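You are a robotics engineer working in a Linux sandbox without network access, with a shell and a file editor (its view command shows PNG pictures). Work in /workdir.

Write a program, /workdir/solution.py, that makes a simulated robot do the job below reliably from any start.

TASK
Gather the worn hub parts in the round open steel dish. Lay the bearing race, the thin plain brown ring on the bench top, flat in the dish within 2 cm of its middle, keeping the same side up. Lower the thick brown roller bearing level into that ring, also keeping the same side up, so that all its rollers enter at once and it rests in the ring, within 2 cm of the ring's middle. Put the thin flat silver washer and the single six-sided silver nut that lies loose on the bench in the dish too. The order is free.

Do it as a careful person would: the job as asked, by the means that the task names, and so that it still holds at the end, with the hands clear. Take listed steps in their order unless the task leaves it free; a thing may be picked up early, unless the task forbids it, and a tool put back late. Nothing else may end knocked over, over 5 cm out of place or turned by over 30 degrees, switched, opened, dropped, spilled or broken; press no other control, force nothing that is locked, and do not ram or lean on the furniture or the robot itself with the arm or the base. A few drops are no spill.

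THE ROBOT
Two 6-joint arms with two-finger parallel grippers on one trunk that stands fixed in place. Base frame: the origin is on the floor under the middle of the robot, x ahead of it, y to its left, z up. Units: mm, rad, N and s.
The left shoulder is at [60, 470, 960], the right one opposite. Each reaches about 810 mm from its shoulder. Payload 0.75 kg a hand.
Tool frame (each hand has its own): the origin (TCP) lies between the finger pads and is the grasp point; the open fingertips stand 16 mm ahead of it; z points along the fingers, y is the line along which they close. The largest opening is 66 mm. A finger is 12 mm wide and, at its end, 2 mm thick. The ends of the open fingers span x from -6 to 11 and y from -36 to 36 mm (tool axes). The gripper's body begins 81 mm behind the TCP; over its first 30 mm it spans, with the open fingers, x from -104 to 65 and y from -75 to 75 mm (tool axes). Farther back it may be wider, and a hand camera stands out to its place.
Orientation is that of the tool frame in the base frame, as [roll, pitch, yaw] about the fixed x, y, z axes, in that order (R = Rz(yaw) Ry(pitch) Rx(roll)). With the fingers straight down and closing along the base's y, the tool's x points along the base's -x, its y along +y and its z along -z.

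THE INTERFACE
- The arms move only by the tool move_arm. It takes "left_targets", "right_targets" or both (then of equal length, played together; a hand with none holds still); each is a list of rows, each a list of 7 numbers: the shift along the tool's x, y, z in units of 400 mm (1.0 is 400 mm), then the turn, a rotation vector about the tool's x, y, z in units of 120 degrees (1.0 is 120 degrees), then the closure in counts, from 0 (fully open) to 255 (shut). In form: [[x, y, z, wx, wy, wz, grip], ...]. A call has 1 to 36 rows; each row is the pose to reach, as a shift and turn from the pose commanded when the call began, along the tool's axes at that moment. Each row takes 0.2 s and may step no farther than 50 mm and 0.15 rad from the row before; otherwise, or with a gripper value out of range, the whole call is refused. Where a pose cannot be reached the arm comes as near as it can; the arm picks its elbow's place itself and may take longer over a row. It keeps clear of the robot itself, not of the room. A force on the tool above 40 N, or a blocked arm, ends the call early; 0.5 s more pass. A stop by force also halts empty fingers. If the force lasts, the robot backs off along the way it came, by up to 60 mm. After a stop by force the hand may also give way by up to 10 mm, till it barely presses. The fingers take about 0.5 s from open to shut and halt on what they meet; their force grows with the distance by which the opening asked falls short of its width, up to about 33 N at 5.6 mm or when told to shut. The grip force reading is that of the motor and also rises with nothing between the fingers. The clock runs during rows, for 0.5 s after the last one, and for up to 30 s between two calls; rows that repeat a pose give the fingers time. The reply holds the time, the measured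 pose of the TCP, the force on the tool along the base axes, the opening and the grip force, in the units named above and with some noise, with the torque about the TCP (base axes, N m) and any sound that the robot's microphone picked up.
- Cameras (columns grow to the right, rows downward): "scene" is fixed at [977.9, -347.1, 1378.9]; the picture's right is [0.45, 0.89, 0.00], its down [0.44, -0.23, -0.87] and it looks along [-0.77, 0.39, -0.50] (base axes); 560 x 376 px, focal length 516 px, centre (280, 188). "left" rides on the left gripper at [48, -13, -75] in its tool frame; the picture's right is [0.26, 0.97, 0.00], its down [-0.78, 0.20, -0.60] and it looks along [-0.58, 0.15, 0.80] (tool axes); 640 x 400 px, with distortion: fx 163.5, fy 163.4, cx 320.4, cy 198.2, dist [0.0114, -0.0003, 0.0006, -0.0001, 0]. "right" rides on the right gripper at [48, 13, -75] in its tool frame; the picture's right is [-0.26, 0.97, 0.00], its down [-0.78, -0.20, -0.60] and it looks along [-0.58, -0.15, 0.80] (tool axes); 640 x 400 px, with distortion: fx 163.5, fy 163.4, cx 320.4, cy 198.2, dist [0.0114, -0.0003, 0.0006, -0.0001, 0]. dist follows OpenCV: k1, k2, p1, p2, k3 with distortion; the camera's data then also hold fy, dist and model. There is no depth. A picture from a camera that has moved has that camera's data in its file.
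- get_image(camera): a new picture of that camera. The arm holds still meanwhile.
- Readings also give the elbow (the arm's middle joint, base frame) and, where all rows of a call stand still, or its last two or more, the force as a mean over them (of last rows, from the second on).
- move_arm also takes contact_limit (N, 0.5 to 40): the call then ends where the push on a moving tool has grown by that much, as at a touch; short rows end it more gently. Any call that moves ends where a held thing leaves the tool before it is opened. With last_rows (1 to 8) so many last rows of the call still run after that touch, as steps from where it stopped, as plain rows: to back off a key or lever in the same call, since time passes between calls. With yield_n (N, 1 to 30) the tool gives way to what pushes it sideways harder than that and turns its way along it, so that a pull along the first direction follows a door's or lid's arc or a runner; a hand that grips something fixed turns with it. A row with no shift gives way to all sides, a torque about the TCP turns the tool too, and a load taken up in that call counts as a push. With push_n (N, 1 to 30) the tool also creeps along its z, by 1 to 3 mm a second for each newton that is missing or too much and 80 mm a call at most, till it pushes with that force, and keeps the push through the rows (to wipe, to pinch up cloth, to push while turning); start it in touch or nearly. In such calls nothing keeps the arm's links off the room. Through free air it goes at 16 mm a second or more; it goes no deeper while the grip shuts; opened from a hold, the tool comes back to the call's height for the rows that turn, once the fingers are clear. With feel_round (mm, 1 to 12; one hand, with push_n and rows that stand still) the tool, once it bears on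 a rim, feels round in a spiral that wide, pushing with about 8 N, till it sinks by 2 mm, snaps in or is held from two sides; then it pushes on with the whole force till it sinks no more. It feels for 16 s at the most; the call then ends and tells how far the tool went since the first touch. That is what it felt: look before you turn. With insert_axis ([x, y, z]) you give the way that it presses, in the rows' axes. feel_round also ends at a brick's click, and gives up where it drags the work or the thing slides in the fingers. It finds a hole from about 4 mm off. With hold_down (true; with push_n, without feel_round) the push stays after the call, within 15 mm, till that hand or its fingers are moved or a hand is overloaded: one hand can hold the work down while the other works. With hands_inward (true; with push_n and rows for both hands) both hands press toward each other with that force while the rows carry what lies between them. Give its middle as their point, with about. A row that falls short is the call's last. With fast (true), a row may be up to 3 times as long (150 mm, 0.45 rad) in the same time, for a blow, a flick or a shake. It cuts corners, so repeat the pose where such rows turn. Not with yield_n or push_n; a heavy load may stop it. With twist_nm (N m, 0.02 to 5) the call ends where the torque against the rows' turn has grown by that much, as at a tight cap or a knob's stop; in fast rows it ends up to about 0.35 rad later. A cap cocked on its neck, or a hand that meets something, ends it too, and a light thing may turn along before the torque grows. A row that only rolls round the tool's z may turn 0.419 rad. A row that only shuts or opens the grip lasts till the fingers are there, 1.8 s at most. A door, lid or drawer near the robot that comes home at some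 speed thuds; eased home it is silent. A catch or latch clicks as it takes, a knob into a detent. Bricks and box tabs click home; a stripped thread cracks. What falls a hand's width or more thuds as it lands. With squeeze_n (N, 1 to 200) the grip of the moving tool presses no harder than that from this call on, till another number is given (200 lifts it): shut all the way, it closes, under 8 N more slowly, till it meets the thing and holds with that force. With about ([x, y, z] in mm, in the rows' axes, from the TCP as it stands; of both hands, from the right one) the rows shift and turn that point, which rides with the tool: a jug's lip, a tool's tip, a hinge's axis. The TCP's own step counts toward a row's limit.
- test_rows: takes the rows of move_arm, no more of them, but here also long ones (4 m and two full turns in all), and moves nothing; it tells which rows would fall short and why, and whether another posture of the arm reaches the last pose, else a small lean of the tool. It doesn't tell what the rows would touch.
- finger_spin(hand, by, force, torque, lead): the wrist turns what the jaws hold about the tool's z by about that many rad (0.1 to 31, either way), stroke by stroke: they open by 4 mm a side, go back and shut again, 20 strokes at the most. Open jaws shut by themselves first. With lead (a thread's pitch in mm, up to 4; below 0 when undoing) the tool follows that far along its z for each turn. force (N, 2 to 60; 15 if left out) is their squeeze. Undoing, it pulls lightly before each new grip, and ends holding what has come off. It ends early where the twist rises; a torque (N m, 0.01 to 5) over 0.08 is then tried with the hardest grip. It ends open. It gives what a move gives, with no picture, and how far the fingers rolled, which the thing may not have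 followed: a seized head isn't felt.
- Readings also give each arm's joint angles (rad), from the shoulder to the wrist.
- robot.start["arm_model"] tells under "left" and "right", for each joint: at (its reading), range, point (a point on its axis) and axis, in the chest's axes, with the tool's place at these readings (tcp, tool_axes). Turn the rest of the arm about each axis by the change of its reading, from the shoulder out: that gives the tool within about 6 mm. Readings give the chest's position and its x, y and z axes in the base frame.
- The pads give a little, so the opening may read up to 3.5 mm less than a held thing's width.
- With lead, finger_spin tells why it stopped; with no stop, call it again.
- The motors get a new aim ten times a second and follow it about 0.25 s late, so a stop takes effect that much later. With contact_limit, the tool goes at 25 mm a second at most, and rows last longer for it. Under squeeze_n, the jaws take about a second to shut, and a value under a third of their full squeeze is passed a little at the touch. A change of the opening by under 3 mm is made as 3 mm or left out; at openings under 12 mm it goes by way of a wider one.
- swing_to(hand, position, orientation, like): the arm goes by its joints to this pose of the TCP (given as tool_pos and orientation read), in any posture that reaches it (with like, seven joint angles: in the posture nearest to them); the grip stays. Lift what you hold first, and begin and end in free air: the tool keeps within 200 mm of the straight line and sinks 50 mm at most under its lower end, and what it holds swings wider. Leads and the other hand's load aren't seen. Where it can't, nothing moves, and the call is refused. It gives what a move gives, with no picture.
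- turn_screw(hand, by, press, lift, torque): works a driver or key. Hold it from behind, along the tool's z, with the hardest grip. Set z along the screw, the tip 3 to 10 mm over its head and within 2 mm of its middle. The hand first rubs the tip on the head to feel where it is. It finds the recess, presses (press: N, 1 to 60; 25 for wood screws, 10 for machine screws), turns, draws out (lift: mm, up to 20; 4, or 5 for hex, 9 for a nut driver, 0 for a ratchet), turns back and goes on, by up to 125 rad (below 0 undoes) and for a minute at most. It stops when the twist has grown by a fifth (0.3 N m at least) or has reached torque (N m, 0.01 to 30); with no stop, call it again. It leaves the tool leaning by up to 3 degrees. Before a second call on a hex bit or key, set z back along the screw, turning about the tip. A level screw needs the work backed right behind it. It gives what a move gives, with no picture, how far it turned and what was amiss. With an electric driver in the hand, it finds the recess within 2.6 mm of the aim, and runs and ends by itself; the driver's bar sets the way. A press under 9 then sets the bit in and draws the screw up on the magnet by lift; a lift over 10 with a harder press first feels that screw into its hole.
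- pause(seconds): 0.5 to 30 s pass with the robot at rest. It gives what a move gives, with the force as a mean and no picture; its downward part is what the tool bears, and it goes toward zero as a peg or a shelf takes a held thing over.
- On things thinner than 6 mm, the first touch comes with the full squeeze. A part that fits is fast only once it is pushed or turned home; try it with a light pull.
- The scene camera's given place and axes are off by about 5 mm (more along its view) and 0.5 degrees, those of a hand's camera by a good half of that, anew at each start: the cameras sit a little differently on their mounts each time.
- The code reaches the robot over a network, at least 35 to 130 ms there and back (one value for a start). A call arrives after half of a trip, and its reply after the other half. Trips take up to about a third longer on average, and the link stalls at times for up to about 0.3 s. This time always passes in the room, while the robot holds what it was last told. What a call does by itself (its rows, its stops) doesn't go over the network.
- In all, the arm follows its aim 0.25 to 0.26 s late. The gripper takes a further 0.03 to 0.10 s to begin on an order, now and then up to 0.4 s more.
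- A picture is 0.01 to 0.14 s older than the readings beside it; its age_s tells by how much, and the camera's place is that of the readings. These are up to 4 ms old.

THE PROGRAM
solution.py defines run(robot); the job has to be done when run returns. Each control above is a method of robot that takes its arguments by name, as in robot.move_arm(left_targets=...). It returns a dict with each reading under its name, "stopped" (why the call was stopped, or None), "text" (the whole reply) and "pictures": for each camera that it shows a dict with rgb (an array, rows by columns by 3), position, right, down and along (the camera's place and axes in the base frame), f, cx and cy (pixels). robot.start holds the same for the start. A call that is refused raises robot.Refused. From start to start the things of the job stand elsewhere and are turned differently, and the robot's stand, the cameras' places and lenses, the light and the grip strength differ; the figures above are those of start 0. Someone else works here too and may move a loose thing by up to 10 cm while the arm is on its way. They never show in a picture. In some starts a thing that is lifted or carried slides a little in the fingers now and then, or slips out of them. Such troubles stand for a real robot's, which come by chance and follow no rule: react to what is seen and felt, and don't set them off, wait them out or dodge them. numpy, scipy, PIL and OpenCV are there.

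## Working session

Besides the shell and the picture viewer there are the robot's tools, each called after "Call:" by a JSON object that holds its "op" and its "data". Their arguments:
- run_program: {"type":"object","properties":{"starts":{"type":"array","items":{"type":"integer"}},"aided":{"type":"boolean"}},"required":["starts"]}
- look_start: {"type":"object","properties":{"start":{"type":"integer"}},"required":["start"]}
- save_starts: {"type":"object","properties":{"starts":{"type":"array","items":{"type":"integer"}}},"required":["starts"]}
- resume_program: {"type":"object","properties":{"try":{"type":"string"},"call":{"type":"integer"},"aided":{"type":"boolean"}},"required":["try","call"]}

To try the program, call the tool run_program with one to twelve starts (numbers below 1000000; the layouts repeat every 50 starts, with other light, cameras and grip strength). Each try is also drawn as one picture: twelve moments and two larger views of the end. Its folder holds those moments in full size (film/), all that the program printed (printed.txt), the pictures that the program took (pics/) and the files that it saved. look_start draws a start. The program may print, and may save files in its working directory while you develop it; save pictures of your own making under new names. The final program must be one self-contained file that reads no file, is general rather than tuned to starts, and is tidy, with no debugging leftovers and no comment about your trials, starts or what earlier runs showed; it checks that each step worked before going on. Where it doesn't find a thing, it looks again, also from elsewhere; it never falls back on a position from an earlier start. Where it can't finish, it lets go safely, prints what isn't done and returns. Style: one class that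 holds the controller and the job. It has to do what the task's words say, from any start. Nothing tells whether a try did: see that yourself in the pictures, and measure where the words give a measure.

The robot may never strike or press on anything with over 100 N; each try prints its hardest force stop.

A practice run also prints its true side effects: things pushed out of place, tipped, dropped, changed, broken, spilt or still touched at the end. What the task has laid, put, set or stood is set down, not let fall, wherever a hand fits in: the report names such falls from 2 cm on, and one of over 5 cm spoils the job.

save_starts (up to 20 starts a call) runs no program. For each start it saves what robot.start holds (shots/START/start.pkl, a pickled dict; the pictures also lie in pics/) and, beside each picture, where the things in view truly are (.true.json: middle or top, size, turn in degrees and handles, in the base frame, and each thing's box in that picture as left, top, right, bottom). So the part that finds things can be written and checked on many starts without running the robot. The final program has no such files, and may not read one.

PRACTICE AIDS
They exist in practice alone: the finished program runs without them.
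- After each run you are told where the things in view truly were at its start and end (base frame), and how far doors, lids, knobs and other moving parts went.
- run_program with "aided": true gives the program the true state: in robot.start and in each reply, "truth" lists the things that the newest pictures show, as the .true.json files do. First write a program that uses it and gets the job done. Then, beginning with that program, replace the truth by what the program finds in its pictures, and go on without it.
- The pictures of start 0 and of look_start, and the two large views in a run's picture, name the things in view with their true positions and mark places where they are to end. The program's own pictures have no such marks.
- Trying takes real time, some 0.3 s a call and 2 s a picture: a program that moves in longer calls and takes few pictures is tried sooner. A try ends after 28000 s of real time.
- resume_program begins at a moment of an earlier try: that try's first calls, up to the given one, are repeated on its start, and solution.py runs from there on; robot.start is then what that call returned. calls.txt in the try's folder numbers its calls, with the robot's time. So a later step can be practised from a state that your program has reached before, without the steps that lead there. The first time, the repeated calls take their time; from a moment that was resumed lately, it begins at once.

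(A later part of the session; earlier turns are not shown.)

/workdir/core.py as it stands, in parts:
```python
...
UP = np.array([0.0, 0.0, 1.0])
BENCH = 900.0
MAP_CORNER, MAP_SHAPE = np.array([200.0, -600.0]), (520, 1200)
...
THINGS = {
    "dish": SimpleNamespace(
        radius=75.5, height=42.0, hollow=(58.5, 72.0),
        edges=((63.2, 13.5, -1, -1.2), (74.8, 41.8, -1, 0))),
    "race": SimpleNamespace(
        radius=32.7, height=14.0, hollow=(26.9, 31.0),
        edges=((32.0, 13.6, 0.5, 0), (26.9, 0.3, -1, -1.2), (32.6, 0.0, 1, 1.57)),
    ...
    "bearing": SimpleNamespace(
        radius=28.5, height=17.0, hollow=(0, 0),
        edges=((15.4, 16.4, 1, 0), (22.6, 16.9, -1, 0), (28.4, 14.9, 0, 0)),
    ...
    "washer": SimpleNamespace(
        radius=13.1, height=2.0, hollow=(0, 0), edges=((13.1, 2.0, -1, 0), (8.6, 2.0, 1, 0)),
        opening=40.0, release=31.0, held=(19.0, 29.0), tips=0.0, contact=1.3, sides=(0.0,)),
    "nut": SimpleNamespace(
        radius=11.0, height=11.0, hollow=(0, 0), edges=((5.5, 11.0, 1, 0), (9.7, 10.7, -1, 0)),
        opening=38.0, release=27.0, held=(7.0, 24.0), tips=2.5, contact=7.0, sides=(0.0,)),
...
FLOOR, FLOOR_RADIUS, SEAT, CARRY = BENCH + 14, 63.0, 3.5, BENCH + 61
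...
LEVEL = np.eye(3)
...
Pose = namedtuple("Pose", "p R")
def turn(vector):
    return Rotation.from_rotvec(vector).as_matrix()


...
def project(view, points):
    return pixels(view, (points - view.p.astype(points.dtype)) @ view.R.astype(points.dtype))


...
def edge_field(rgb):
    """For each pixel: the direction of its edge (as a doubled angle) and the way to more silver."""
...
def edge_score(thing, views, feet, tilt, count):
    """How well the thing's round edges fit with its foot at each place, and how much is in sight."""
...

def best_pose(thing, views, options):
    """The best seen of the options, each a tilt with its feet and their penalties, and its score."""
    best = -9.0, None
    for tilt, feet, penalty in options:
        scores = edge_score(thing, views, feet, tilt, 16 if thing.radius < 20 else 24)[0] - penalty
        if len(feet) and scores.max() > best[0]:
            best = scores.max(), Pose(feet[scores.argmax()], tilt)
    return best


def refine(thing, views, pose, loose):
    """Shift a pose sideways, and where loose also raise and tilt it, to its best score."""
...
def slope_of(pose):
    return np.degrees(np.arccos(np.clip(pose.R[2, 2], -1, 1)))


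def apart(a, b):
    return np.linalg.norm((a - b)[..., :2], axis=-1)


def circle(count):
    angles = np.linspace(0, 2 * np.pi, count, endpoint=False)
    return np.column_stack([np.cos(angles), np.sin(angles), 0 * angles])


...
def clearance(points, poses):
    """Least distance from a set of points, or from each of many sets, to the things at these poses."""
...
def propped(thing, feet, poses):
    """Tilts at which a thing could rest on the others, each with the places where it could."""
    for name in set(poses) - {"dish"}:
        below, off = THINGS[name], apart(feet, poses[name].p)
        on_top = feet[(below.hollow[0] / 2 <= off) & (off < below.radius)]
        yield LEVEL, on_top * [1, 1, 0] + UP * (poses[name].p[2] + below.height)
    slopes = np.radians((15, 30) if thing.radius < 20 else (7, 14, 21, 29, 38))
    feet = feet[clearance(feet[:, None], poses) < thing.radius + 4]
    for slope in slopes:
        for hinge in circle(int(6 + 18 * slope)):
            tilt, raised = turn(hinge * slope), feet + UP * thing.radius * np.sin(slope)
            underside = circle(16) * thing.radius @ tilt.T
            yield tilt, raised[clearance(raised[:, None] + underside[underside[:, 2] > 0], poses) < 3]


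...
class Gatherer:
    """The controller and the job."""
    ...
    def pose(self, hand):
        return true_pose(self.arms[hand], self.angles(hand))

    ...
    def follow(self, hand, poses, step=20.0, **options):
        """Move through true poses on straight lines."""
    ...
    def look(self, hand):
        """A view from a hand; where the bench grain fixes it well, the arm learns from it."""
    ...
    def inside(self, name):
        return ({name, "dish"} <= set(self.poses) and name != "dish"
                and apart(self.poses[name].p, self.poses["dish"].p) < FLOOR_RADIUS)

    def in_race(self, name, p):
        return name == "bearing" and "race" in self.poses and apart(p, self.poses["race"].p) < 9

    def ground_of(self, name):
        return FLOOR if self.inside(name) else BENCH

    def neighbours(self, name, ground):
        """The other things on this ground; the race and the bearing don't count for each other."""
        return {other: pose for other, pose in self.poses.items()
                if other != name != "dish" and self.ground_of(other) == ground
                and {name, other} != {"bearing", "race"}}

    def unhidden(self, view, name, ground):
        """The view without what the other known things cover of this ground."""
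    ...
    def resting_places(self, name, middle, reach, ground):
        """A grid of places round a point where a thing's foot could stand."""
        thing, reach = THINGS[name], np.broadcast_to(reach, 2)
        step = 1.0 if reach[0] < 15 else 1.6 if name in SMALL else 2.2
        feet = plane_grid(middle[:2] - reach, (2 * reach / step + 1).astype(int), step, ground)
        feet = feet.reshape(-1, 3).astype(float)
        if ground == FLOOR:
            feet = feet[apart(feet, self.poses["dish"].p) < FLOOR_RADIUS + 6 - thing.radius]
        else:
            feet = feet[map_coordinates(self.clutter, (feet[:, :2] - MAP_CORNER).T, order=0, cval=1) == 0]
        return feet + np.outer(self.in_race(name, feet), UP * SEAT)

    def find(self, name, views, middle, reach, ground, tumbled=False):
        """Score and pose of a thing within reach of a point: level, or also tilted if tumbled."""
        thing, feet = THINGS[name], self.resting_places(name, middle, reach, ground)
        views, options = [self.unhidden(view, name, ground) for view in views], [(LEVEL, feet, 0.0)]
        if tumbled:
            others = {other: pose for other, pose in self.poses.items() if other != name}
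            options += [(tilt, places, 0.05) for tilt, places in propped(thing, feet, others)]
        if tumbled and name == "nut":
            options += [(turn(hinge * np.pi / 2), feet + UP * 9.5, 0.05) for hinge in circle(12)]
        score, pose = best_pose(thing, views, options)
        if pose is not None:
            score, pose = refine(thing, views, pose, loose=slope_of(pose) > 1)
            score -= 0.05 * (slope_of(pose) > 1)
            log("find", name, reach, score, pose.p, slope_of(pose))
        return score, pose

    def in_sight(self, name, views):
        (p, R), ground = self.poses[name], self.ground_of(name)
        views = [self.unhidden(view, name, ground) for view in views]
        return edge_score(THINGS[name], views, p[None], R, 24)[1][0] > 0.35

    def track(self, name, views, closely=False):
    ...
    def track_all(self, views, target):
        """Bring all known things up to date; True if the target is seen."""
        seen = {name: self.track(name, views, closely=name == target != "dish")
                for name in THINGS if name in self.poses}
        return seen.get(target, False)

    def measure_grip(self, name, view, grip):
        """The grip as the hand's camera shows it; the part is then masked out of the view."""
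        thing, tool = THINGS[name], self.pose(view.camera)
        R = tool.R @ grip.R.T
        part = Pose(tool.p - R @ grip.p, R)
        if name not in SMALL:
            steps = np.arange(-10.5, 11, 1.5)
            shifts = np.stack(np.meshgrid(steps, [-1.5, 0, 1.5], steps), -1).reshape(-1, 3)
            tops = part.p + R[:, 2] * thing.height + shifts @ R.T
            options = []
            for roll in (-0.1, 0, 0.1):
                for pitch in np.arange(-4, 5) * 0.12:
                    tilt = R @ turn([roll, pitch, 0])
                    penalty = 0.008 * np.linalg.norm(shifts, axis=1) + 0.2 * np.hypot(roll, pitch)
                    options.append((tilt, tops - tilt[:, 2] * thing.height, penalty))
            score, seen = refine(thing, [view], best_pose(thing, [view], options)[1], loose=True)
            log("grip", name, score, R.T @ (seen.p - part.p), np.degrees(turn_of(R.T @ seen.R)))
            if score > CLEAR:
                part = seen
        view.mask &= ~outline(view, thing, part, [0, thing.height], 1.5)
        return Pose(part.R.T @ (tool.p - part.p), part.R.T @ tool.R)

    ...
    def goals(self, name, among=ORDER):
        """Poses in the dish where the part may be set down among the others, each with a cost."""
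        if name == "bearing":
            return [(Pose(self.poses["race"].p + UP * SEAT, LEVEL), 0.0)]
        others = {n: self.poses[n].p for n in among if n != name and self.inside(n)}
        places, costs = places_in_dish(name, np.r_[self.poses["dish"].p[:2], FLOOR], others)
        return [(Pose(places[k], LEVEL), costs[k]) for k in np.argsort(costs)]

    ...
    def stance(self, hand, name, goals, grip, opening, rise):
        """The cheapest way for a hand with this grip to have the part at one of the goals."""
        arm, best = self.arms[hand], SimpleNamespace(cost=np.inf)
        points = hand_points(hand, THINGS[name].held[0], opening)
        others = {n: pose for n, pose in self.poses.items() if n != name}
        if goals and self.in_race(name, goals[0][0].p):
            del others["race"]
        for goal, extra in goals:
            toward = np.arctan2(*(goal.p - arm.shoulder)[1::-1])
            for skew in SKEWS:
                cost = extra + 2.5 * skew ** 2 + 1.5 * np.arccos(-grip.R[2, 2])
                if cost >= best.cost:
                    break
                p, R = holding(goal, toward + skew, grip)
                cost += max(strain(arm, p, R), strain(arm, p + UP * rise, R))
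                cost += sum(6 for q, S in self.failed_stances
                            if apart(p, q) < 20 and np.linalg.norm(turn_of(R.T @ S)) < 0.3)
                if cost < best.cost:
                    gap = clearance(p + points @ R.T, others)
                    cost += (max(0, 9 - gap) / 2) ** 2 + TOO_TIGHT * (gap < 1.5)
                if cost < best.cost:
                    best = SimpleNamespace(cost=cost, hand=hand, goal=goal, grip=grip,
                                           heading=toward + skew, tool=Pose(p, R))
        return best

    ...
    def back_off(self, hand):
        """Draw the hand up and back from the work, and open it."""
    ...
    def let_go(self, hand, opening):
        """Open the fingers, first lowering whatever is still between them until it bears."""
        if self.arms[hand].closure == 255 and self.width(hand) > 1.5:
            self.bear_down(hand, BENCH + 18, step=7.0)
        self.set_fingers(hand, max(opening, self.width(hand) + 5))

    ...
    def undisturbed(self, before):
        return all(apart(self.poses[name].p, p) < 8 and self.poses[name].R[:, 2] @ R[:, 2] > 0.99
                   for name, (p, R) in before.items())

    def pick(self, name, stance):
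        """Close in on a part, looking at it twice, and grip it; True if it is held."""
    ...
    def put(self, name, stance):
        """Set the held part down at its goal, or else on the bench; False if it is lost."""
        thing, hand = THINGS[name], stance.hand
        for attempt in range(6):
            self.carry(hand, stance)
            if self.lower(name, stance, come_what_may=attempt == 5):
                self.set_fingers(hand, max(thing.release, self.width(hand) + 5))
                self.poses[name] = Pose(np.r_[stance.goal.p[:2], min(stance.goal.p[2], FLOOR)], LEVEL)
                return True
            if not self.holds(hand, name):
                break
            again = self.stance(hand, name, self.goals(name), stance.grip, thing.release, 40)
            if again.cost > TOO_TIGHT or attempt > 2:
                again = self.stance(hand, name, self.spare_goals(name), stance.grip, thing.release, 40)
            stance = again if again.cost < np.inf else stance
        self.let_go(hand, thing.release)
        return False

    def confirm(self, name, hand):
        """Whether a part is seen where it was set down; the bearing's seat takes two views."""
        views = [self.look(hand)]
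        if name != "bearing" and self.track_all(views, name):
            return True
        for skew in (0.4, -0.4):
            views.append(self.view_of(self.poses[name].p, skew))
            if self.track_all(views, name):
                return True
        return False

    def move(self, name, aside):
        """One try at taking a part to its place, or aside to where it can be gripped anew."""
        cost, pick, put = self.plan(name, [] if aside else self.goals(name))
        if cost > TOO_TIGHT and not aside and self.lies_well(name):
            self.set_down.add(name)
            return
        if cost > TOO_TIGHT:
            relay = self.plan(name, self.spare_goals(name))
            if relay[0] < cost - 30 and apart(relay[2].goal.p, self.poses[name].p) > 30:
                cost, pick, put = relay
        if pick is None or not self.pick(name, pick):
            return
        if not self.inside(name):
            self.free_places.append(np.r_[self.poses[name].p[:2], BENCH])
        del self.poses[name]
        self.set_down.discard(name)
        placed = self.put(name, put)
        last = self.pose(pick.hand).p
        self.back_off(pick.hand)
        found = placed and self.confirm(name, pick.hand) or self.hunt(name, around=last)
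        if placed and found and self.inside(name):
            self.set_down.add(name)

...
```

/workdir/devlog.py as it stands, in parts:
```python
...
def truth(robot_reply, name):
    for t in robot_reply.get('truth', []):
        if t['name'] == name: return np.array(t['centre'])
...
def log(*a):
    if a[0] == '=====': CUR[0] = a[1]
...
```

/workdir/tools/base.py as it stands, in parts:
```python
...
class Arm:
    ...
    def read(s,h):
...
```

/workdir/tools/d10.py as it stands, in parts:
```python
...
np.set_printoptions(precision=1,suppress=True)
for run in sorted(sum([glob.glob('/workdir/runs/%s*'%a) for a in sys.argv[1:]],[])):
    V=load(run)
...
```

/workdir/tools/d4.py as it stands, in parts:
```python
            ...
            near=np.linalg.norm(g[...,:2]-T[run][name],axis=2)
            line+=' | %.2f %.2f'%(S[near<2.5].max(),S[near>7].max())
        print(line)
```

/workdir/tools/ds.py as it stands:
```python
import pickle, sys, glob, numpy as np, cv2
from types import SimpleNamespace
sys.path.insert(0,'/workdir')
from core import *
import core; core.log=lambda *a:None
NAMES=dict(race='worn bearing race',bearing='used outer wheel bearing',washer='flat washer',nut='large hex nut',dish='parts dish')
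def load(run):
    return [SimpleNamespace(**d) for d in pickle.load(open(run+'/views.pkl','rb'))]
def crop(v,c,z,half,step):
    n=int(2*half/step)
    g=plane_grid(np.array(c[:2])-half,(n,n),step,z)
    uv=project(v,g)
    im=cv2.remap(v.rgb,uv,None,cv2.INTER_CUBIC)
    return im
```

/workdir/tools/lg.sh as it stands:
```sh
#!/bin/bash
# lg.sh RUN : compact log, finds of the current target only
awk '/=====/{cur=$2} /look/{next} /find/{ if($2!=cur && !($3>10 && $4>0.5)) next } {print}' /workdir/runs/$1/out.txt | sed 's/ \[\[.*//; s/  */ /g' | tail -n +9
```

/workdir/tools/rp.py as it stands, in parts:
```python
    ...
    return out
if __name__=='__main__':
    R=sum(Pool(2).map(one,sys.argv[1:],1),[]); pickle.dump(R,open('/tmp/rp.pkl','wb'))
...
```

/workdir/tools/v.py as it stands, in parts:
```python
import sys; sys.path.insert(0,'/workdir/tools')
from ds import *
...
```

View /tmp/o.png

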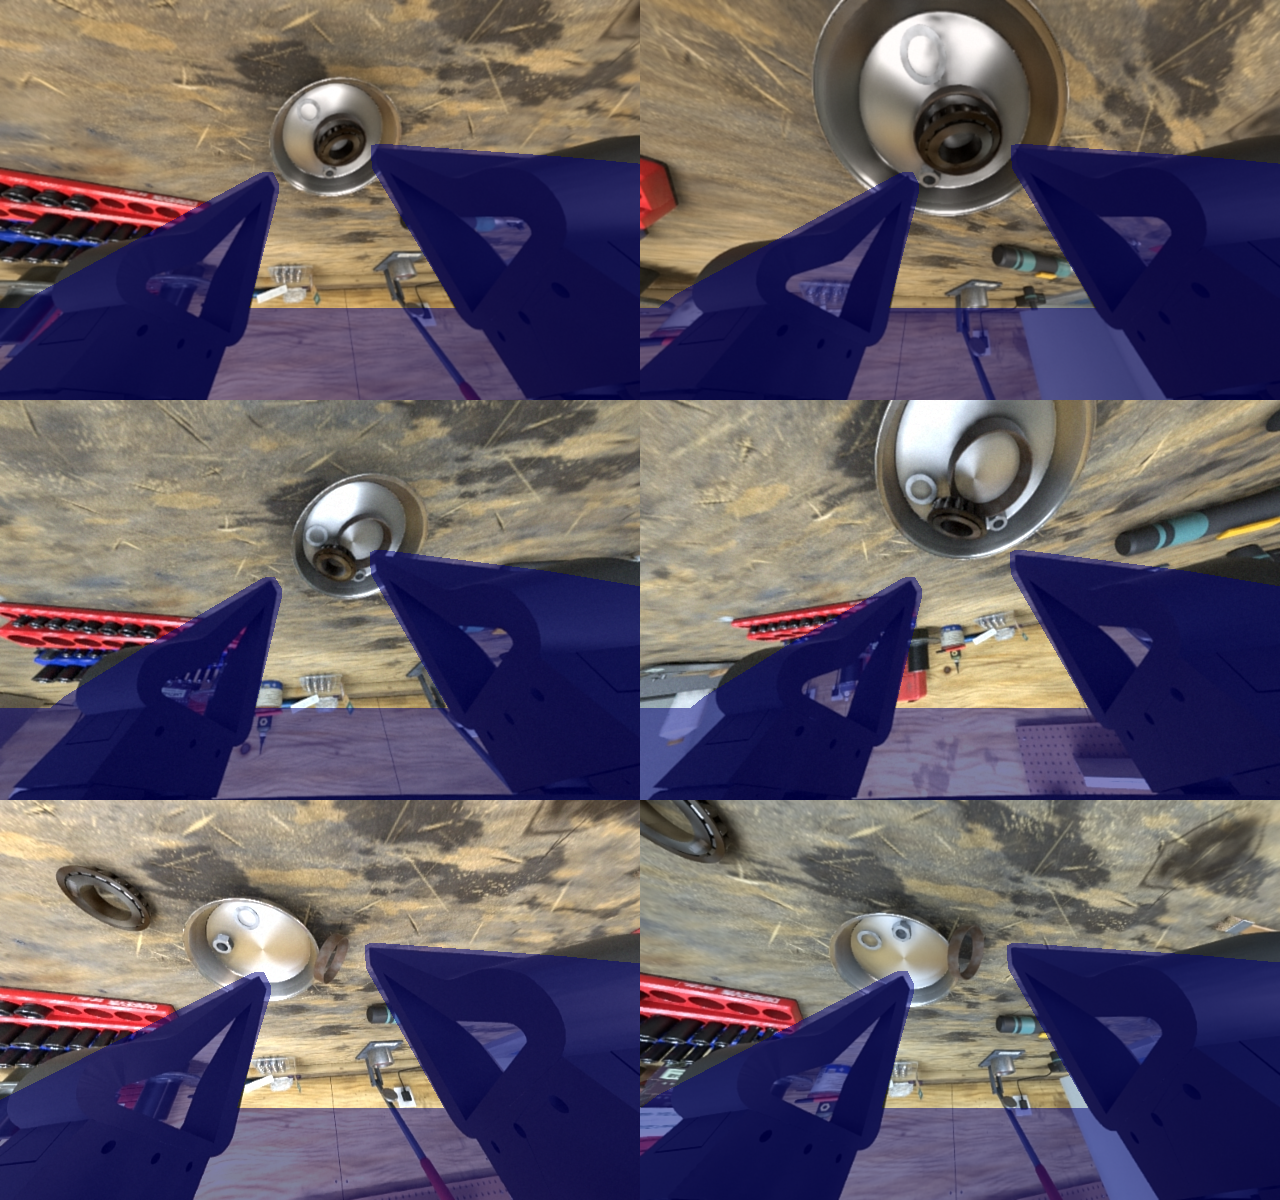

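```bash
cd /workdir && cat > tools/tf.py <<'E'
import sys; sys.path.insert(0,'/workdir/tools')
from ds import *
import time
np.set_printoptions(precision=1,suppress=True,linewidth=200)
def prep(v):
    v.field=edge_field(v.rgb); return v
def gath(v):
    g=Gatherer.__new__(Gatherer); g.poses={k:Pose(*x) for k,x in v.poses.items()}; g.clutter=np.zeros(MAP_SHAPE,np.uint8); g.set_down=set(); return g
def show(tag,name,s,pose,v):
    t=v.truth[NAMES[name]]
    if pose is None: print(tag,'none'); return
    c=pose.p+pose.R[:,2]*THINGS[name].height/2
    print(tag,'%.2f'%s,'err',c-t['centre'],'tilt %.0f/%s'%(slope_of(pose),t['tilt']),'dir %.0f'%np.degrees(np.arctan2(pose.R[1,2],pose.R[0,2])))
if __name__=='__main__':
    run,name=sys.argv[1:3]; lo,hi=map(int,sys.argv[3:5]); n=int(sys.argv[5]); reach=int(sys.argv[6])
    V=[prep(v) for v in load('/workdir/runs/'+run) if lo<=v.call<=hi and v.camera!='scene']
    for k in range(0,len(V)-n+1,n):
        vs=V[k:k+n]; g=gath(vs[-1]); t=vs[-1].truth[NAMES[name]]; c=np.array(t['centre'],float)
        ground=FLOOR if apart(c,g.poses['dish'].p)<63 else BENCH
        t0=time.time(); s,pose=g.find(name,vs,c+[1,-2,0],reach,ground,True)
        show('%d %.1fs'%(vs[0].call,time.time()-t0),name,s,pose,vs[-1])
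E
python3 tools/tf.py 025_start157 bearing 158 216 1 7; python3 tools/tf.py 025_start156 bearing 148 216 1 7; tools/lg.sh 025_start156 | awk '/===== bearing 2/{f=1} f' | cut -c1-150 | head -20
```

```text
158 0.1s 0.51 err [-0.2 -1.8 -4. ] tilt 0/19 dir 0
160 0.1s 0.57 err [ 0.5 -2.5 -4. ] tilt 0/19 dir 0
162 0.1s 0.51 err [-1.7 -4.5  1.3] tilt 16/19 dir 53
164 0.1s 0.52 err [-1.7 -3.7  1. ] tilt 16/19 dir 51
166 0.1s 0.39 err [-4.1 -3.3  2.7] tilt 15/19 dir 48
168 0.1s 0.40 err [-2.7 -3.2  1.9] tilt 16/19 dir 54
170 0.1s 0.53 err [-2.5 -2.7 -4. ] tilt 0/19 dir 0
172 0.1s 0.60 err [-0.  -2.3 -0.3] tilt 7/19 dir 60
174 0.1s 0.21 err [ -7.8 -10.9  -4. ] tilt 0/19 dir 0
176 0.1s -0.00 err [-6.  -9.  -7.5] tilt 0/19 dir 0
178 0.1s 0.20 err [-1.7 -8.6 -4. ] tilt 0/19 dir 0
180 0.0s -0.00 err [-6.  -9.  -7.5] tilt 0/19 dir 0
183 0.1s -0.00 err [-6.  -9.  -7.5] tilt 0/19 dir 0
185 0.1s 0.33 err [-5.1  2.1  2.7] tilt 19/19 dir 52
187 0.1s 0.34 err [-3.3  4.9 -4. ] tilt 0/19 dir 0
189 0.1s -0.00 err [-6.  -9.  -7.5] tilt 0/19 dir 0
192 0.1s 0.55 err [ 1.3 -1.6 -4. ] tilt 0/19 dir 0
194 0.1s 0.58 err [-4.2 -5.7  3.5] tilt 10/19 dir -145
196 0.1s 0.55 err [ 0.2 -2.1 -4. ] tilt 0/19 dir 0
198 0.1s 0.54 err [-4.  -5.7  3.2] tilt 11/19 dir -155
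200 0.1s 0.71 err [-1.9 -4.4  0.3] tilt 19/19 dir 55
204 0.1s 0.53 err [ 1.2 -1.7 -4. ] tilt 0/19 dir 0
206 0.1s 0.51 err [-3.5 -6.1  3.9] tilt 11/19 dir 130
208 0.1s 0.56 err [ 1.  -1.5 -4. ] tilt 0/19 dir 0
210 0.1s 0.54 err [-3.7 -5.9  3.1] tilt 10/19 dir -156
212 0.1s 0.53 err [ 1.5 -1.4 -4. ] tilt 0/19 dir 0
214 0.1s 0.56 err [-4.4 -6.1  4.4] tilt 9/19 dir -147
216 0.1s 0.53 err [ 0.2 -2.1 -4. ] tilt 0/19 dir 0
148 0.1s 0.62 err [ 0.1 -2.1 -0. ] tilt 27/29 dir -61
150 0.1s 0.62 err [ 1.3 -2.  -0.9] tilt 26/29 dir -63
152 0.1s 0.58 err [-0.1 -1.8 -2.3] tilt 26/29 dir -59
154 0.1s 0.63 err [ 0.5 -1.9  0.2] tilt 27/29 dir -64
156 0.1s 0.49 err [  2.3  -3.5 -10.5] tilt 0/29 dir 0
158 0.1s 0.43 err [ 0.3 -1.  -0.4] tilt 24/29 dir -67
160 0.1s 0.59 err [  3.   -4.5 -10.5] tilt 0/29 dir 0
162 0.1s 0.67 err [ 0.9 -3.9  2.7] tilt 29/29 dir -84
164 0.1s 0.67 err [ 1.  -2.6  0.9] tilt 27/29 dir -81
166 0.1s 0.77 err [ 1.  -2.8  1.8] tilt 31/29 dir -81
168 0.1s 0.60 err [ 0.3 -3.5 -0.4] tilt 20/29 dir -57
170 0.1s 0.57 err [ 1.7 -3.7 -3.7] tilt 14/29 dir -61
172 0.1s 0.67 err [ 1.1 -3.4  2.6] tilt 30/29 dir -83
 ===== bearing 2 False
 plan bearing 7.60 ('right', array([6., 6.]), '7.2 0.4')
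 151 t272 r to [ 502.7 -197.4 1035. ] err [-0.1 -0.7 0. ] [-0.2 0. 0.3] el 0.80 F [-23 -8 -8] w 65.8 0.1
 find bearing 7 0.51 [ 506.4 -162.1 914. ] 0.00
 find bearing 125 0.51 [ 506.4 -162. 914. ] 0.00
 find bearing 125 0.20 [427.8 -48.7 900. ] 0.00
 ===== bearing 3 False
 plan bearing 13.23 ('right', array([33., 33.]), '12.1 1.1')
 153 t277 r to [ 471.3 -158.8 1023.2] err [-0.4 -0.2 0.3] [ 0.5 0. -0.2] el 1.43 F [13 15 3] w 65.8 0.1
 find bearing 7 0.64 [ 501.7 -157.2 926.7] 27.71
 ===== bearing 4 False
 plan bearing 7.39 ('right', array([6., 6.]), '6.9 0.5')
 155 t282 r to [ 503.6 -196.4 1036.1] err [ 1.2 -0.1 0.2] [-0.2 -0.2 0.2] el 0.79 F [-24 -10 -10] w 65.8 0.0
 find bearing 7 0.49 [ 506.2 -162.5 914. ] 0.00
 find bearing 125 0.49 [ 506.2 -162.4 914. ] 0.00
 find bearing 125 0.13 [429.1 -52. 900. ] 0.00
 ===== bearing 5 False
 plan bearing 14.06 ('right', array([33., 33.]), '12.9 1.2')
 157 t287 r to [ 471.2 -159.2 1023.2] err [-1.1 -0.1 0.6] [ 0.2 0.2 -0.2] el 1.43 F [13 15 3] w 65.8 0.0
 find bearing 7 0.62 [ 503.3 -157.4 925.1] 27.73
```

```bash
cd /workdir && python3 - <<'E'
s=open('core.py').read()
def rep(a,b,n=1):
    global s
    assert s.count(a)==n,(a,s.count(a)); s=s.replace(a,b)
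rep('''def best_pose(thing, views, options):
    """The best seen of the options, each a tilt with its feet and their penalties, and its score."""
    best = -9.0, None
    for tilt, feet, penalty in options:
        scores = edge_score(thing, views, feet, tilt, 16 if thing.radius < 20 else 24)[0] - penalty
        if len(feet) and scores.max() > best[0]:
            best = scores.max(), Pose(feet[scores.argmax()], tilt)
    return best
''','''def ranked_poses(thing, views, options):
    """The best seen pose of each option (a tilt, its feet and their penalties), the best first."""
    finds = []
    for tilt, feet, penalty in options:
        if len(feet):
            scores = edge_score(thing, views, feet, tilt, 16 if thing.radius < 20 else 24)[0] - penalty
            finds.append((scores.max(), Pose(feet[scores.argmax()], tilt)))
    return [pose for _, pose in sorted(finds, key=lambda found: -found[0])]
''')
rep('best_pose(thing, [view], options)[1], loose=True)','ranked_poses(thing, [view], options)[0], loose=True)')
rep('''        score, pose = best_pose(thing, views, options)
        if pose is not None:
            score, pose = refine(thing, views, pose, loose=slope_of(pose) > 1)
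            score -= 0.05 * (slope_of(pose) > 1)
            log("find", name, reach, score, pose.p, slope_of(pose))
        return score, pose
''','''        best = -9.0, None
        for pose in ranked_poses(thing, views, options)[:4]:
            tilted = slope_of(pose) > 1
            score, pose = refine(thing, views, pose, loose=tilted)
            if score - 0.05 * tilted > best[0]:
                best = score - 0.05 * tilted, pose
        log("find", name, reach, best[0], best[1] and best[1].p, best[1] and slope_of(best[1]))
        return best
''')
rep('''        return feet + np.outer(self.in_race(name, feet), UP * SEAT)
''','''        return feet
''')
rep('''        views, options = [self.unhidden(view, name, ground) for view in views], [(LEVEL, feet, 0.0)]
''','''        views = [self.unhidden(view, name, ground) for view in views]
        options = [(LEVEL, feet + np.outer(self.in_race(name, feet), UP * SEAT), 0.0)]
''')
rep('''            tilt, raised = turn(hinge * slope), feet + UP * thing.radius * np.sin(slope)
''','''            tilt, raised = turn(hinge * slope), feet + UP * thing.foot * np.sin(slope)
''')
rep('radius=32.7, height','radius=32.7, foot=32.7, height')
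rep('radius=28.5, height','radius=28.5, foot=24.0, height')
rep('radius=13.1, height','radius=13.1, foot=13.1, height')
rep('radius=11.0, height','radius=11.0, foot=10.0, height')
open('core.py','w').write(s)
E
python3 tools/tf.py 025_start157 bearing 158 216 1 7; python3 tools/tf.py 025_start156 bearing 148 216 1 7
```

```text
158 0.1s 0.51 err [-0.2 -1.8 -4. ] tilt 0/19 dir 0
160 0.1s 0.57 err [ 0.5 -2.5 -4. ] tilt 0/19 dir 0
162 0.1s 0.50 err [-2.  -5.   1.2] tilt 19/19 dir 57
164 0.1s 0.55 err [-2.1 -4.4  0.1] tilt 20/19 dir 56
166 0.1s 0.39 err [ 0.5 -1.9 -1.6] tilt 14/19 dir 50
168 0.2s 0.40 err [ 1.6 -2.5 -1.7] tilt 15/19 dir 58
170 0.2s 0.64 err [-1.5 -3.8 -1.1] tilt 19/19 dir 51
172 0.1s 0.66 err [-1.6 -4.3  0.6] tilt 19/19 dir 58
174 0.1s 0.21 err [ -7.8 -10.9  -4. ] tilt 0/19 dir 0
176 0.1s -0.00 err [-6.  -9.  -7.5] tilt 0/19 dir 0
178 0.1s 0.20 err [-1.7 -8.6 -4. ] tilt 0/19 dir 0
180 0.0s -0.00 err [-6.  -9.  -7.5] tilt 0/19 dir 0
183 0.1s -0.00 err [-6.  -9.  -7.5] tilt 0/19 dir 0
185 0.2s 0.35 err [-4.7  1.   0.4] tilt 21/19 dir 85
187 0.1s 0.35 err [ 2.5  6.1 -4.8] tilt 7/19 dir 94
189 0.1s -0.00 err [-6.  -9.  -7.5] tilt 0/19 dir 0
192 0.1s 0.60 err [-1.7 -4.2 -0.1] tilt 20/19 dir 53
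194 0.1s 0.58 err [-0.6 -3.6 -2.1] tilt 18/19 dir 51
196 0.1s 0.58 err [-1.8 -4.4 -0.1] tilt 20/19 dir 54
198 0.1s 0.57 err [-1.  -4.1 -0.7] tilt 18/19 dir 55
200 0.1s 0.72 err [-1.6 -4.1 -0.3] tilt 19/19 dir 55
204 0.1s 0.58 err [-1.1 -4.1 -1. ] tilt 19/19 dir 52
206 0.1s 0.57 err [-1.4 -4.4  0.2] tilt 20/19 dir 55
208 0.1s 0.60 err [-1.8 -4.3  0.3] tilt 20/19 dir 53
210 0.1s 0.57 err [-1.4 -4.2 -0.1] tilt 19/19 dir 53
212 0.1s 0.57 err [-1.3 -4.3 -0.5] tilt 19/19 dir 53
214 0.1s 0.58 err [-1.  -4.1 -0.8] tilt 19/19 dir 56
216 0.1s 0.57 err [-1.5 -4.2 -0.2] tilt 19/19 dir 57
148 0.2s 0.61 err [ 0.7 -1.6 -1.2] tilt 27/29 dir -62
150 0.1s 0.61 err [ 1.5 -1.9 -1.1] tilt 26/29 dir -63
152 0.1s 0.58 err [ 0.1 -1.8 -3.2] tilt 25/29 dir -61
154 0.2s 0.63 err [ 0.6 -2.1  0. ] tilt 28/29 dir -63
156 0.1s 0.56 err [-0.1 -2.  -2.3] tilt 26/29 dir -61
158 0.2s 0.62 err [ 0.4 -1.9  0.2] tilt 28/29 dir -63
160 0.1s 0.61 err [ 0.1 -2.1 -3.2] tilt 25/29 dir -58
162 0.2s 0.67 err [ 1.  -1.8  1.6] tilt 36/29 dir -84
164 0.1s 0.79 err [-0.3 -4.   2.2] tilt 31/29 dir -55
166 0.2s 0.77 err [ 0.9 -2.   0.9] tilt 31/29 dir -81
168 0.1s 0.60 err [ 0.8 -3.3 -1.8] tilt 20/29 dir -60
170 0.1s 0.63 err [-0.1 -1.9 -1.9] tilt 27/29 dir -59
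172 0.2s 0.67 err [ 1.1 -1.7  1.5] tilt 36/29 dir -84
```

```bash
cd /workdir && cat > tools/tseat.py <<'E'
import sys; sys.path.insert(0,'/workdir/tools')
from tf import *
for run in sorted(sum([glob.glob('/workdir/runs/%s*'%a) for a in sys.argv[1:]],[])):
    try: V=load(run)
    except Exception: continue
    C=[v for v in V if v.tag=='confirm bearing' and v.truth]
    groups=[]
    for v in C:
        if groups and v.call-groups[-1][-1].call<5: groups[-1].append(v)
        else: groups.append([v])
    for vs in groups:
        vs=[prep(v) for v in vs]; g=gath(vs[-1]); t=vs[-1].truth[NAMES['bearing']]
        if 'bearing' not in g.poses or not g.inside('bearing'): continue
        out=''
        for sub in [vs]+[[v] for v in vs]:
            s,pose=g.find('bearing',sub,g.poses['race'].p,7,FLOOR,True)
            lv=g.find('bearing',sub,g.poses['race'].p,7,FLOOR,False)[0]
            out+=' | %.2f t%2.0f z%.1f (lv %.2f)'%(s,slope_of(pose),pose.p[2]-FLOOR,lv)
        print(run[-12:],'T',t['tilt'],t['centre'][2],out)
E
python3 tools/tseat.py 015 016 017 018 019 02 2>&1 | cut -c1-170
```

```text
/015_start18 T 1 926.0  | 0.63 t 0 z3.5 (lv 0.63) | 0.63 t 0 z3.5 (lv 0.63)
/015_start19 T 2 926.0  | 0.55 t 0 z3.5 (lv 0.55) | 0.55 t 0 z3.5 (lv 0.55)
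/015_start20 T 2 927.0  | 0.61 t 0 z3.5 (lv 0.61) | 0.61 t 0 z3.5 (lv 0.61)
/015_start21 T 2 926.0  | 0.65 t 0 z3.5 (lv 0.65) | 0.65 t 0 z3.5 (lv 0.65)
/015_start22 T 1 926.0  | 0.66 t 0 z3.5 (lv 0.66) | 0.66 t 0 z3.5 (lv 0.66)
/015_start23 T 2 926.0  | 0.57 t 0 z3.5 (lv 0.57) | 0.57 t 0 z3.5 (lv 0.57)
s/016_start0 T 0 926.0  | 0.81 t 0 z3.5 (lv 0.81) | 0.81 t 0 z3.5 (lv 0.81)
/016_start24 T 3 927.0  | 0.73 t 4 z4.4 (lv 0.65) | 0.73 t 4 z4.4 (lv 0.65)
/016_start24 T 0 926.0  | 0.75 t 0 z3.5 (lv 0.75) | 0.75 t 0 z3.5 (lv 0.75)
/016_start25 T 0 936.0  | 0.20 t 0 z0.0 (lv 0.20) | 0.36 t10 z5.6 (lv 0.23) | 0.09 t26 z10.6 (lv 0.08) | 0.18 t25 z10.6 (lv 0.10)
/016_start25 T 1 926.0  | 0.77 t 0 z3.5 (lv 0.77) | 0.77 t 0 z3.5 (lv 0.77)
/016_start26 T 4 927.0  | 0.52 t 0 z3.5 (lv 0.52) | 0.52 t 0 z3.5 (lv 0.52)
/016_start26 T 2 926.0  | 0.62 t 0 z3.5 (lv 0.62) | 0.62 t 0 z3.5 (lv 0.62)
/016_start27 T 1 926.0  | 0.65 t 0 z3.5 (lv 0.65) | 0.65 t 0 z3.5 (lv 0.65)
/016_start28 T 3 927.0  | 0.66 t 0 z3.5 (lv 0.66) | 0.66 t 0 z3.5 (lv 0.66)
/016_start29 T 0 926.0  | 0.59 t 5 z4.5 (lv 0.59) | 0.59 t 5 z4.5 (lv 0.59)
s/016_start4 T 19 930.0  | 0.59 t18 z9.1 (lv 0.35) | 0.59 t18 z9.1 (lv 0.35)
s/016_start4 T 19 930.0  | 0.68 t19 z8.9 (lv 0.26) | 0.68 t19 z8.9 (lv 0.26)
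s/016_start4 T 1 926.0  | 0.70 t 0 z3.5 (lv 0.70) | 0.70 t 0 z3.5 (lv 0.70)
s/016_start4 T 1 926.0  | 0.74 t 0 z3.5 (lv 0.74) | 0.74 t 0 z3.5 (lv 0.74)
/017_start16 T 2 926.0  | 0.72 t 3 z4.2 (lv 0.71) | 0.79 t 3 z3.2 (lv 0.75) | 0.52 t11 z5.5 (lv 0.49)
/017_start17 T 1 926.0  | 0.70 t 0 z3.5 (lv 0.70) | 0.70 t 0 z3.5 (lv 0.70) | 0.54 t 0 z3.5 (lv 0.54)
/017_start25 T 2 927.0  | 0.70 t 0 z3.5 (lv 0.70) | 0.72 t 0 z3.5 (lv 0.72) | 0.49 t 0 z3.5 (lv 0.49)
s/017_start4 T 4 927.0  | 0.69 t 5 z4.6 (lv 0.62) | 0.73 t 4 z4.9 (lv 0.65) | 0.44 t 5 z3.3 (lv 0.44)
/018_start50 T 3 926.0  | 0.75 t 0 z3.5 (lv 0.75) | 0.73 t 4 z2.7 (lv 0.73) | 0.59 t 0 z3.5 (lv 0.59)
/018_start54 T 2 927.0  | 0.69 t 0 z3.5 (lv 0.69) | 0.73 t 2 z4.4 (lv 0.72) | 0.49 t 0 z3.5 (lv 0.49)
/018_start55 T 2 927.0  | 0.69 t 0 z3.5 (lv 0.69) | 0.73 t 0 z3.5 (lv 0.73) | 0.50 t 0 z3.5 (lv 0.50)
/018_start59 T 3 927.0  | 0.66 t 0 z3.5 (lv 0.66) | 0.69 t 6 z4.3 (lv 0.68) | 0.52 t 0 z3.5 (lv 0.52)
/018_start65 T 1 926.0  | 0.60 t 0 z3.5 (lv 0.60) | 0.54 t 0 z3.5 (lv 0.54) | 0.55 t 0 z3.5 (lv 0.55)
/018_start70 T 1 926.0  | 0.63 t 0 z3.5 (lv 0.63) | 0.63 t 0 z3.5 (lv 0.63) | 0.52 t 0 z3.5 (lv 0.52)
/018_start74 T 1 927.0  | 0.65 t 0 z3.5 (lv 0.65) | 0.67 t 0 z3.5 (lv 0.67) | 0.49 t 0 z3.5 (lv 0.49)
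/018_start76 T 1 926.0  | 0.63 t 0 z3.5 (lv 0.63) | 0.63 t 0 z3.5 (lv 0.63) | 0.51 t 0 z3.5 (lv 0.51)
/020_start50 T 1 926.0  | 0.80 t 0 z3.5 (lv 0.80) | 0.79 t 0 z3.5 (lv 0.79) | 0.62 t 0 z3.5 (lv 0.62)
s/021_start0 T 1 926.0  | 0.82 t 0 z3.5 (lv 0.82) | 0.82 t 0 z3.5 (lv 0.82) | 0.64 t 0 z3.5 (lv 0.64)
/021_start27 T 1 926.0  | 0.70 t 0 z3.5 (lv 0.70) | 0.68 t 0 z3.5 (lv 0.68) | 0.57 t 0 z3.5 (lv 0.57)
/021_start54 T 3 927.0  | 0.68 t 4 z4.4 (lv 0.61) | 0.68 t 5 z3.3 (lv 0.58) | 0.52 t 0 z3.5 (lv 0.52)
/021_start61 T 1 926.0  | 0.74 t 0 z3.5 (lv 0.74) | 0.73 t 0 z3.5 (lv 0.73) | 0.58 t 0 z3.5 (lv 0.58)
/021_start62 T 1 926.0  | 0.61 t 0 z3.5 (lv 0.61) | 0.58 t 0 z3.5 (lv 0.58) | 0.52 t 0 z3.5 (lv 0.52)
/021_start66 T 3 926.0  | 0.64 t 4 z4.8 (lv 0.60) | 0.68 t 4 z4.9 (lv 0.62) | 0.46 t38 z16.2 (lv 0.43)
/021_start75 T 2 926.0  | 0.74 t 3 z3.8 (lv 0.73) | 0.75 t 3 z4.3 (lv 0.74) | 0.54 t 0 z3.5 (lv 0.54)
022_start104 T 6 927.0  | 0.62 t 5 z4.2 (lv 0.56) | 0.66 t 6 z4.1 (lv 0.57) | 0.41 t 0 z3.5 (lv 0.41)
023_start104 T 3 927.0  | 0.63 t 0 z3.5 (lv 0.63) | 0.66 t 4 z3.0 (lv 0.63) | 0.47 t 0 z3.5 (lv 0.47)
023_start109 T 4 927.0  | 0.63 t 0 z3.5 (lv 0.63) | 0.60 t 0 z3.5 (lv 0.60) | 0.55 t 0 z3.5 (lv 0.55)
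023_start116 T 3 926.0  | 0.63 t 3 z5.1 (lv 0.55) | 0.69 t 4 z4.7 (lv 0.56) | 0.43 t14 z6.8 (lv 0.42)
024_start104 T 1 926.0  | 0.67 t 0 z3.5 (lv 0.67) | 0.71 t 0 z3.5 (lv 0.71) | 0.42 t 0 z3.5 (lv 0.42)
024_start105 T 1 927.0  | 0.67 t 0 z3.5 (lv 0.67) | 0.69 t 0 z3.5 (lv 0.69) | 0.51 t 0 z3.5 (lv 0.51)
024_start109 T 2 927.0  | 0.65 t 0 z3.5 (lv 0.65) | 0.63 t18 z8.8 (lv 0.58) | 0.59 t 0 z3.5 (lv 0.59)
024_start116 T 2 927.0  | 0.64 t 2 z4.8 (lv 0.62) | 0.67 t 2 z4.5 (lv 0.62) | 0.46 t 0 z3.5 (lv 0.46)
024_start124 T 2 927.0  | 0.67 t 3 z5.0 (lv 0.64) | 0.66 t 3 z5.2 (lv 0.61) | 0.53 t 0 z3.5 (lv 0.53)
025_start158 T 3 927.0  | 0.70 t 0 z3.5 (lv 0.70) | 0.67 t 0 z3.5 (lv 0.67) | 0.59 t 0 z3.5 (lv 0.59)
```

```bash
cd /workdir && cat > /tmp/a.py <<'E'
import sys; sys.path.insert(0,'/workdir/tools')
from tf import *
V={v.call:prep(v) for v in load('/workdir/runs/025_start157') if v.call>=158}
g=gath(V[200]); s,P=g.find('bearing',[V[200]],g.poses['race'].p,7,FLOOR,True); print(s,P.p,slope_of(P))
T=THINGS['bearing']
ims=[]
for c in (158,160,162,164,192,196):
    v=V[c]; u=g.unhidden(v,'bearing',FLOOR)
    s0=edge_score(T,[u],P.p[None],P.R,48)[0][0]; s1,Q=refine(T,[u],P,True); s2,L=gath(v).find('bearing',[v],g.poses['race'].p,7,FLOOR,False)
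    print(c,'sup',v.support,'%.2f %.2f'%(s0,s1),Q.p,'%.0f'%slope_of(Q),'level %.2f'%s2,L.p, v.p)
    uv=project(v,P.p[None])[0]; x,y=int(uv[0])-50,int(uv[1])-50
    im=cv2.resize(v.rgb[y:y+100,x:x+100],None,fx=4,fy=4,interpolation=cv2.INTER_CUBIC); im=(255*(im/255)**0.6).astype(np.uint8)
    a=im.copy()
    for pose,col in ((P,(0,255,0)),(L,(255,0,0))):
        for r,z,_,_ in T.edges:
            for q in project(v,pose.p+(circle(24)*r+UP*z)@pose.R.T): cv2.circle(a,(int((q[0]-x+.5)*4),int((q[1]-y+.5)*4)),1,col,-1)
    ims.append(np.vstack([im,a]))
for cs in ((158,160),(162,164),(158,160,162,164)):
    s,Q=gath(V[160]).find('bearing',[V[c] for c in cs],g.poses['race'].p,7,FLOOR,True); print(cs,s,slope_of(Q))
cv2.imwrite('/tmp/o.png',np.hstack(ims[:4])[...,::-1])
E
python3 /tmp/a.py
```

```text
0.7186896264377683 [451.6 -81.7 922.2] 19.29321925194071
158 sup 1627 0.55 0.55 [451.  -82.5 923.4] 20 level 0.51 [454.8 -76.8 917.5] [ 391.  -181.8 1100.3]
160 sup 2220 0.61 0.61 [452.  -81.5 922. ] 19 level 0.57 [455.5 -77.5 917.5] [ 349.2 -125.3 1103.8]
162 sup 1381 0.54 0.56 [451.8 -81.4 922.9] 17 level 0.48 [454.8 -76.6 917.5] [ 393.9 -181.1 1101.9]
164 sup 2171 0.59 0.60 [451.1 -81.7 922.2] 20 level 0.51 [455.5 -77.5 917.5] [ 352.6 -126.  1102.2]
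192 sup 1311 0.64 0.65 [452.  -81.4 921.3] 19 level 0.55 [456.2 -76.5 917.5] [ 389.5 -110.6 1102.3]
196 sup 1435 0.62 0.63 [451.9 -81.7 921.7] 19 level 0.55 [455.2 -77.1 917.5] [ 374.8 -141.4 1093.3]
(158, 160) 0.6114477659980503 18.73016854134214
(162, 164) 0.6020751959210313 19.438626590923626
(158, 160, 162, 164) 0.6579123997903484 19.291763271277624
```

View /tmp/o.png

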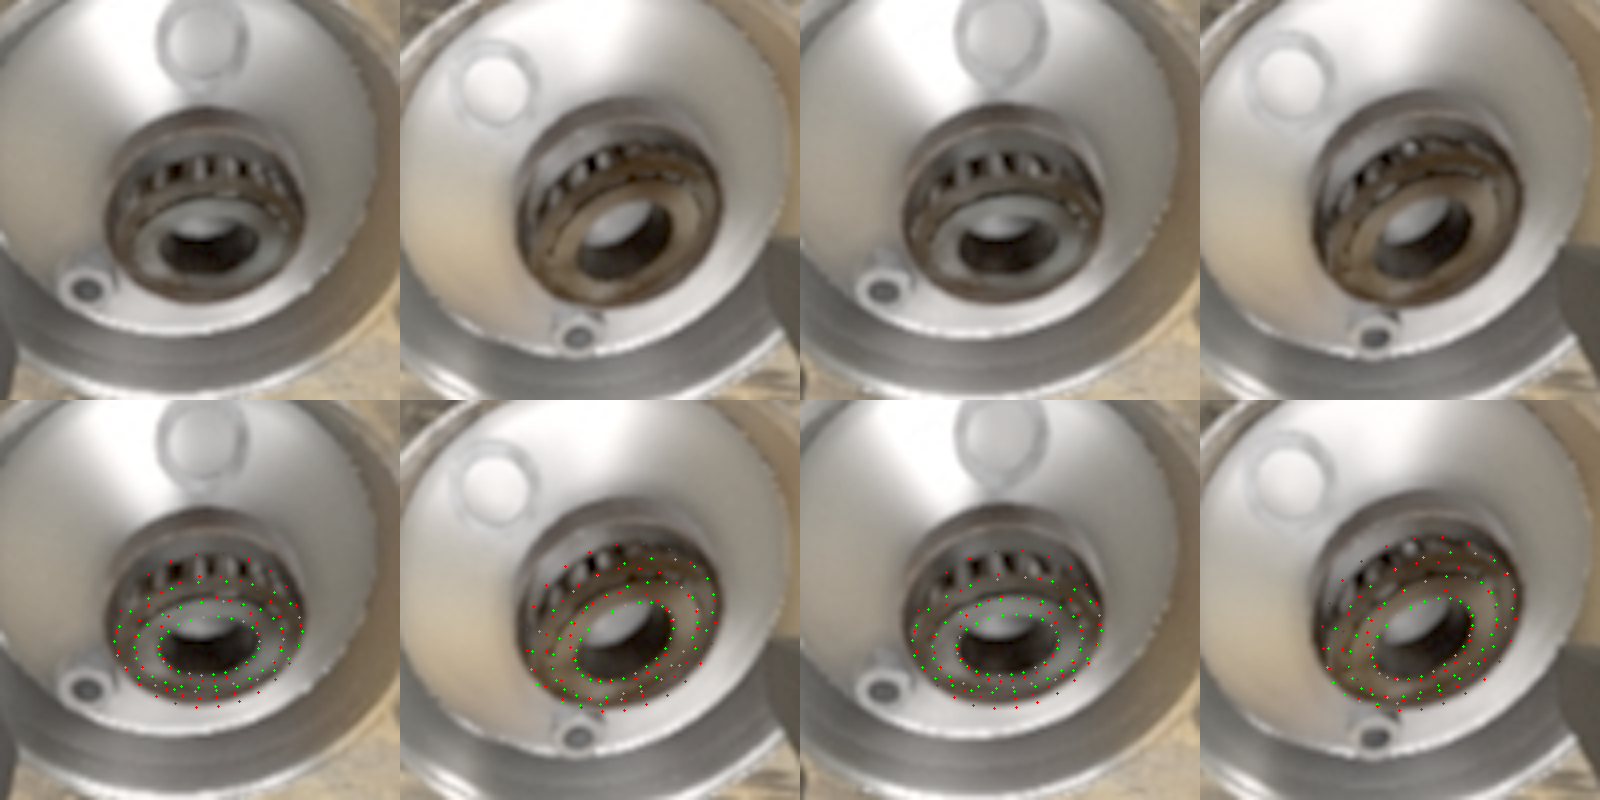

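```bash
cd /workdir && python3 - <<'E'
s=open('core.py').read()
def rep(a,b,n=1):
    global s
    assert s.count(a)==n,(a,s.count(a)); s=s.replace(a,b)
rep('(7, 14, 21, 29, 38))','(7, 14, 21, 29, 38, 47, 55))')
rep('''        """The other things on this ground; the race and the bearing don't count for each other."""
        return {other: pose for other, pose in self.poses.items()
                if other != name != "dish" and self.ground_of(other) == ground
                and {name, other} != {"bearing", "race"}}
''','''        """The other things on this ground; in the dish, race and bearing may share a place."""
        return {other: pose for other, pose in self.poses.items()
                if other != name != "dish" and self.ground_of(other) == ground
                and (ground == BENCH or {name, other} != {"bearing", "race"})}
''')
rep('''        if goals and self.in_race(name, goals[0][0].p):
''','''        if goals and self.in_race(name, goals[0][0].p) and slope_of(goals[0][0]) < 6:
''')
rep('''                    gap = clearance(p + points @ R.T, others)
''','''                    placed = p + points @ R.T
                    gap = min(clearance(placed, others), placed[:, 2].min() - BENCH + 10)
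''')
rep('''        return all(apart(self.poses[name].p, p) < 8 and self.poses[name].R[:, 2] @ R[:, 2] > 0.99
                   for name, (p, R) in before.items())
''','''        """Whether all things lie as before; a propped one's tilt is known less well."""
        return all(apart(self.poses[name].p, pose.p) < 8
                   and self.poses[name].R[:, 2] @ pose.R[:, 2] > (0.99 if slope_of(pose) < 6 else 0.95)
                   for name, pose in before.items())
''')
rep('''        """Whether a part is seen where it was set down; the bearing's seat takes two views."""
        views = [self.look(hand)]
        if name != "bearing" and self.track_all(views, name):
            return True
''','''        """Leave a part and see whether it lies as set down; the bearing's seat takes more views."""
        views = []
        if name == "bearing":
            p, R = self.pose(hand)
            self.follow(hand, [(p + UP * 30, R)], step=12.0)
            views.append(self.look(hand))
        self.back_off(hand)
        views.append(self.look(hand))
        if name != "bearing" and self.track_all(views, name):
            return True
''')
rep('''        self.let_go(hand, thing.release)
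        return False
''','''        self.let_go(hand, thing.release)
        return False
''')
rep('''        self.back_off(pick.hand)
        found = placed''','''        if not placed:
            self.back_off(pick.hand)
        found = placed''')
open('core.py','w').write(s)
E
for r in 151:128:134 152:100:125 153:105:111; do IFS=: read a b c <<<"$r"; python3 tools/tf.py 025_start$a race $b $c 2 140; done; python3 tools/tf.py 025_start151 race 128 140 1 7;  python3 tools/tf.py 025_start153 race 105 120 1 7
```

```text
128 3.2s 0.24 err [ -6.3 -10.1 -23. ] tilt 0/52 dir 0
132 3.2s 0.25 err [ -6.8 -10.4 -23. ] tilt 0/52 dir 0
105 3.4s 0.36 err [ 0.4 -2.  -0.1] tilt 54/54 dir 158
109 3.6s 0.50 err [ 0.9 -1.5  0.5] tilt 54/54 dir 158
113 3.5s 0.44 err [-0.7 -2.  -0.1] tilt 56/54 dir 158
117 3.3s 0.25 err [56.2 43.1 -6. ] tilt 38/54 dir -28
121 3.5s 0.15 err [-116.6 -106.8  -24. ] tilt 0/54 dir 0
105 3.8s 0.47 err [ 1.6 -2.2 -0.2] tilt 55/55 dir 115
109 3.7s 0.26 err [-13.7 -16.  -12.4] tilt 19/55 dir -149
128 0.2s 0.23 err [ -6.2 -10.3 -23. ] tilt 0/52 dir 0
130 0.2s 0.23 err [ 1.9 -0.7 -1.3] tilt 52/52 dir 92
132 0.2s 0.09 err [ 4.7 -7.  -8.1] tilt 29/52 dir 147
134 0.1s 0.25 err [ -5.8  -9.9 -23. ] tilt 0/52 dir 0
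136 0.1s 0.04 err [ -0.7  -5.  -23. ] tilt 0/52 dir 0
138 0.2s 0.12 err [ -4.2  -5.6 -23. ] tilt 0/52 dir 0
140 0.2s 0.15 err [ -4.9  -2.8 -23. ] tilt 0/52 dir 0
105 0.2s 0.22 err [ -2.8  -7.8 -16.7] tilt 17/55 dir 24
107 0.2s 0.47 err [ 1.9 -1.9 -1.1] tilt 55/55 dir 115
109 0.2s 0.11 err [ 5.4  2.4 -9. ] tilt 29/55 dir -162
111 0.2s 0.19 err [ -2.1  -1.3 -16.3] tilt 16/55 dir 82
113 0.2s 0.17 err [ -4.6  -6.9 -24. ] tilt 0/55 dir 0
115 0.2s 0.25 err [ 1.3 -1.9 -0.9] tilt 55/55 dir 115
117 0.2s 0.19 err [ -2.8   5.1 -13.5] tilt 19/55 dir 31
119 0.2s 0.14 err [ 1.3  5.4 -5.5] tilt 39/55 dir 139
```

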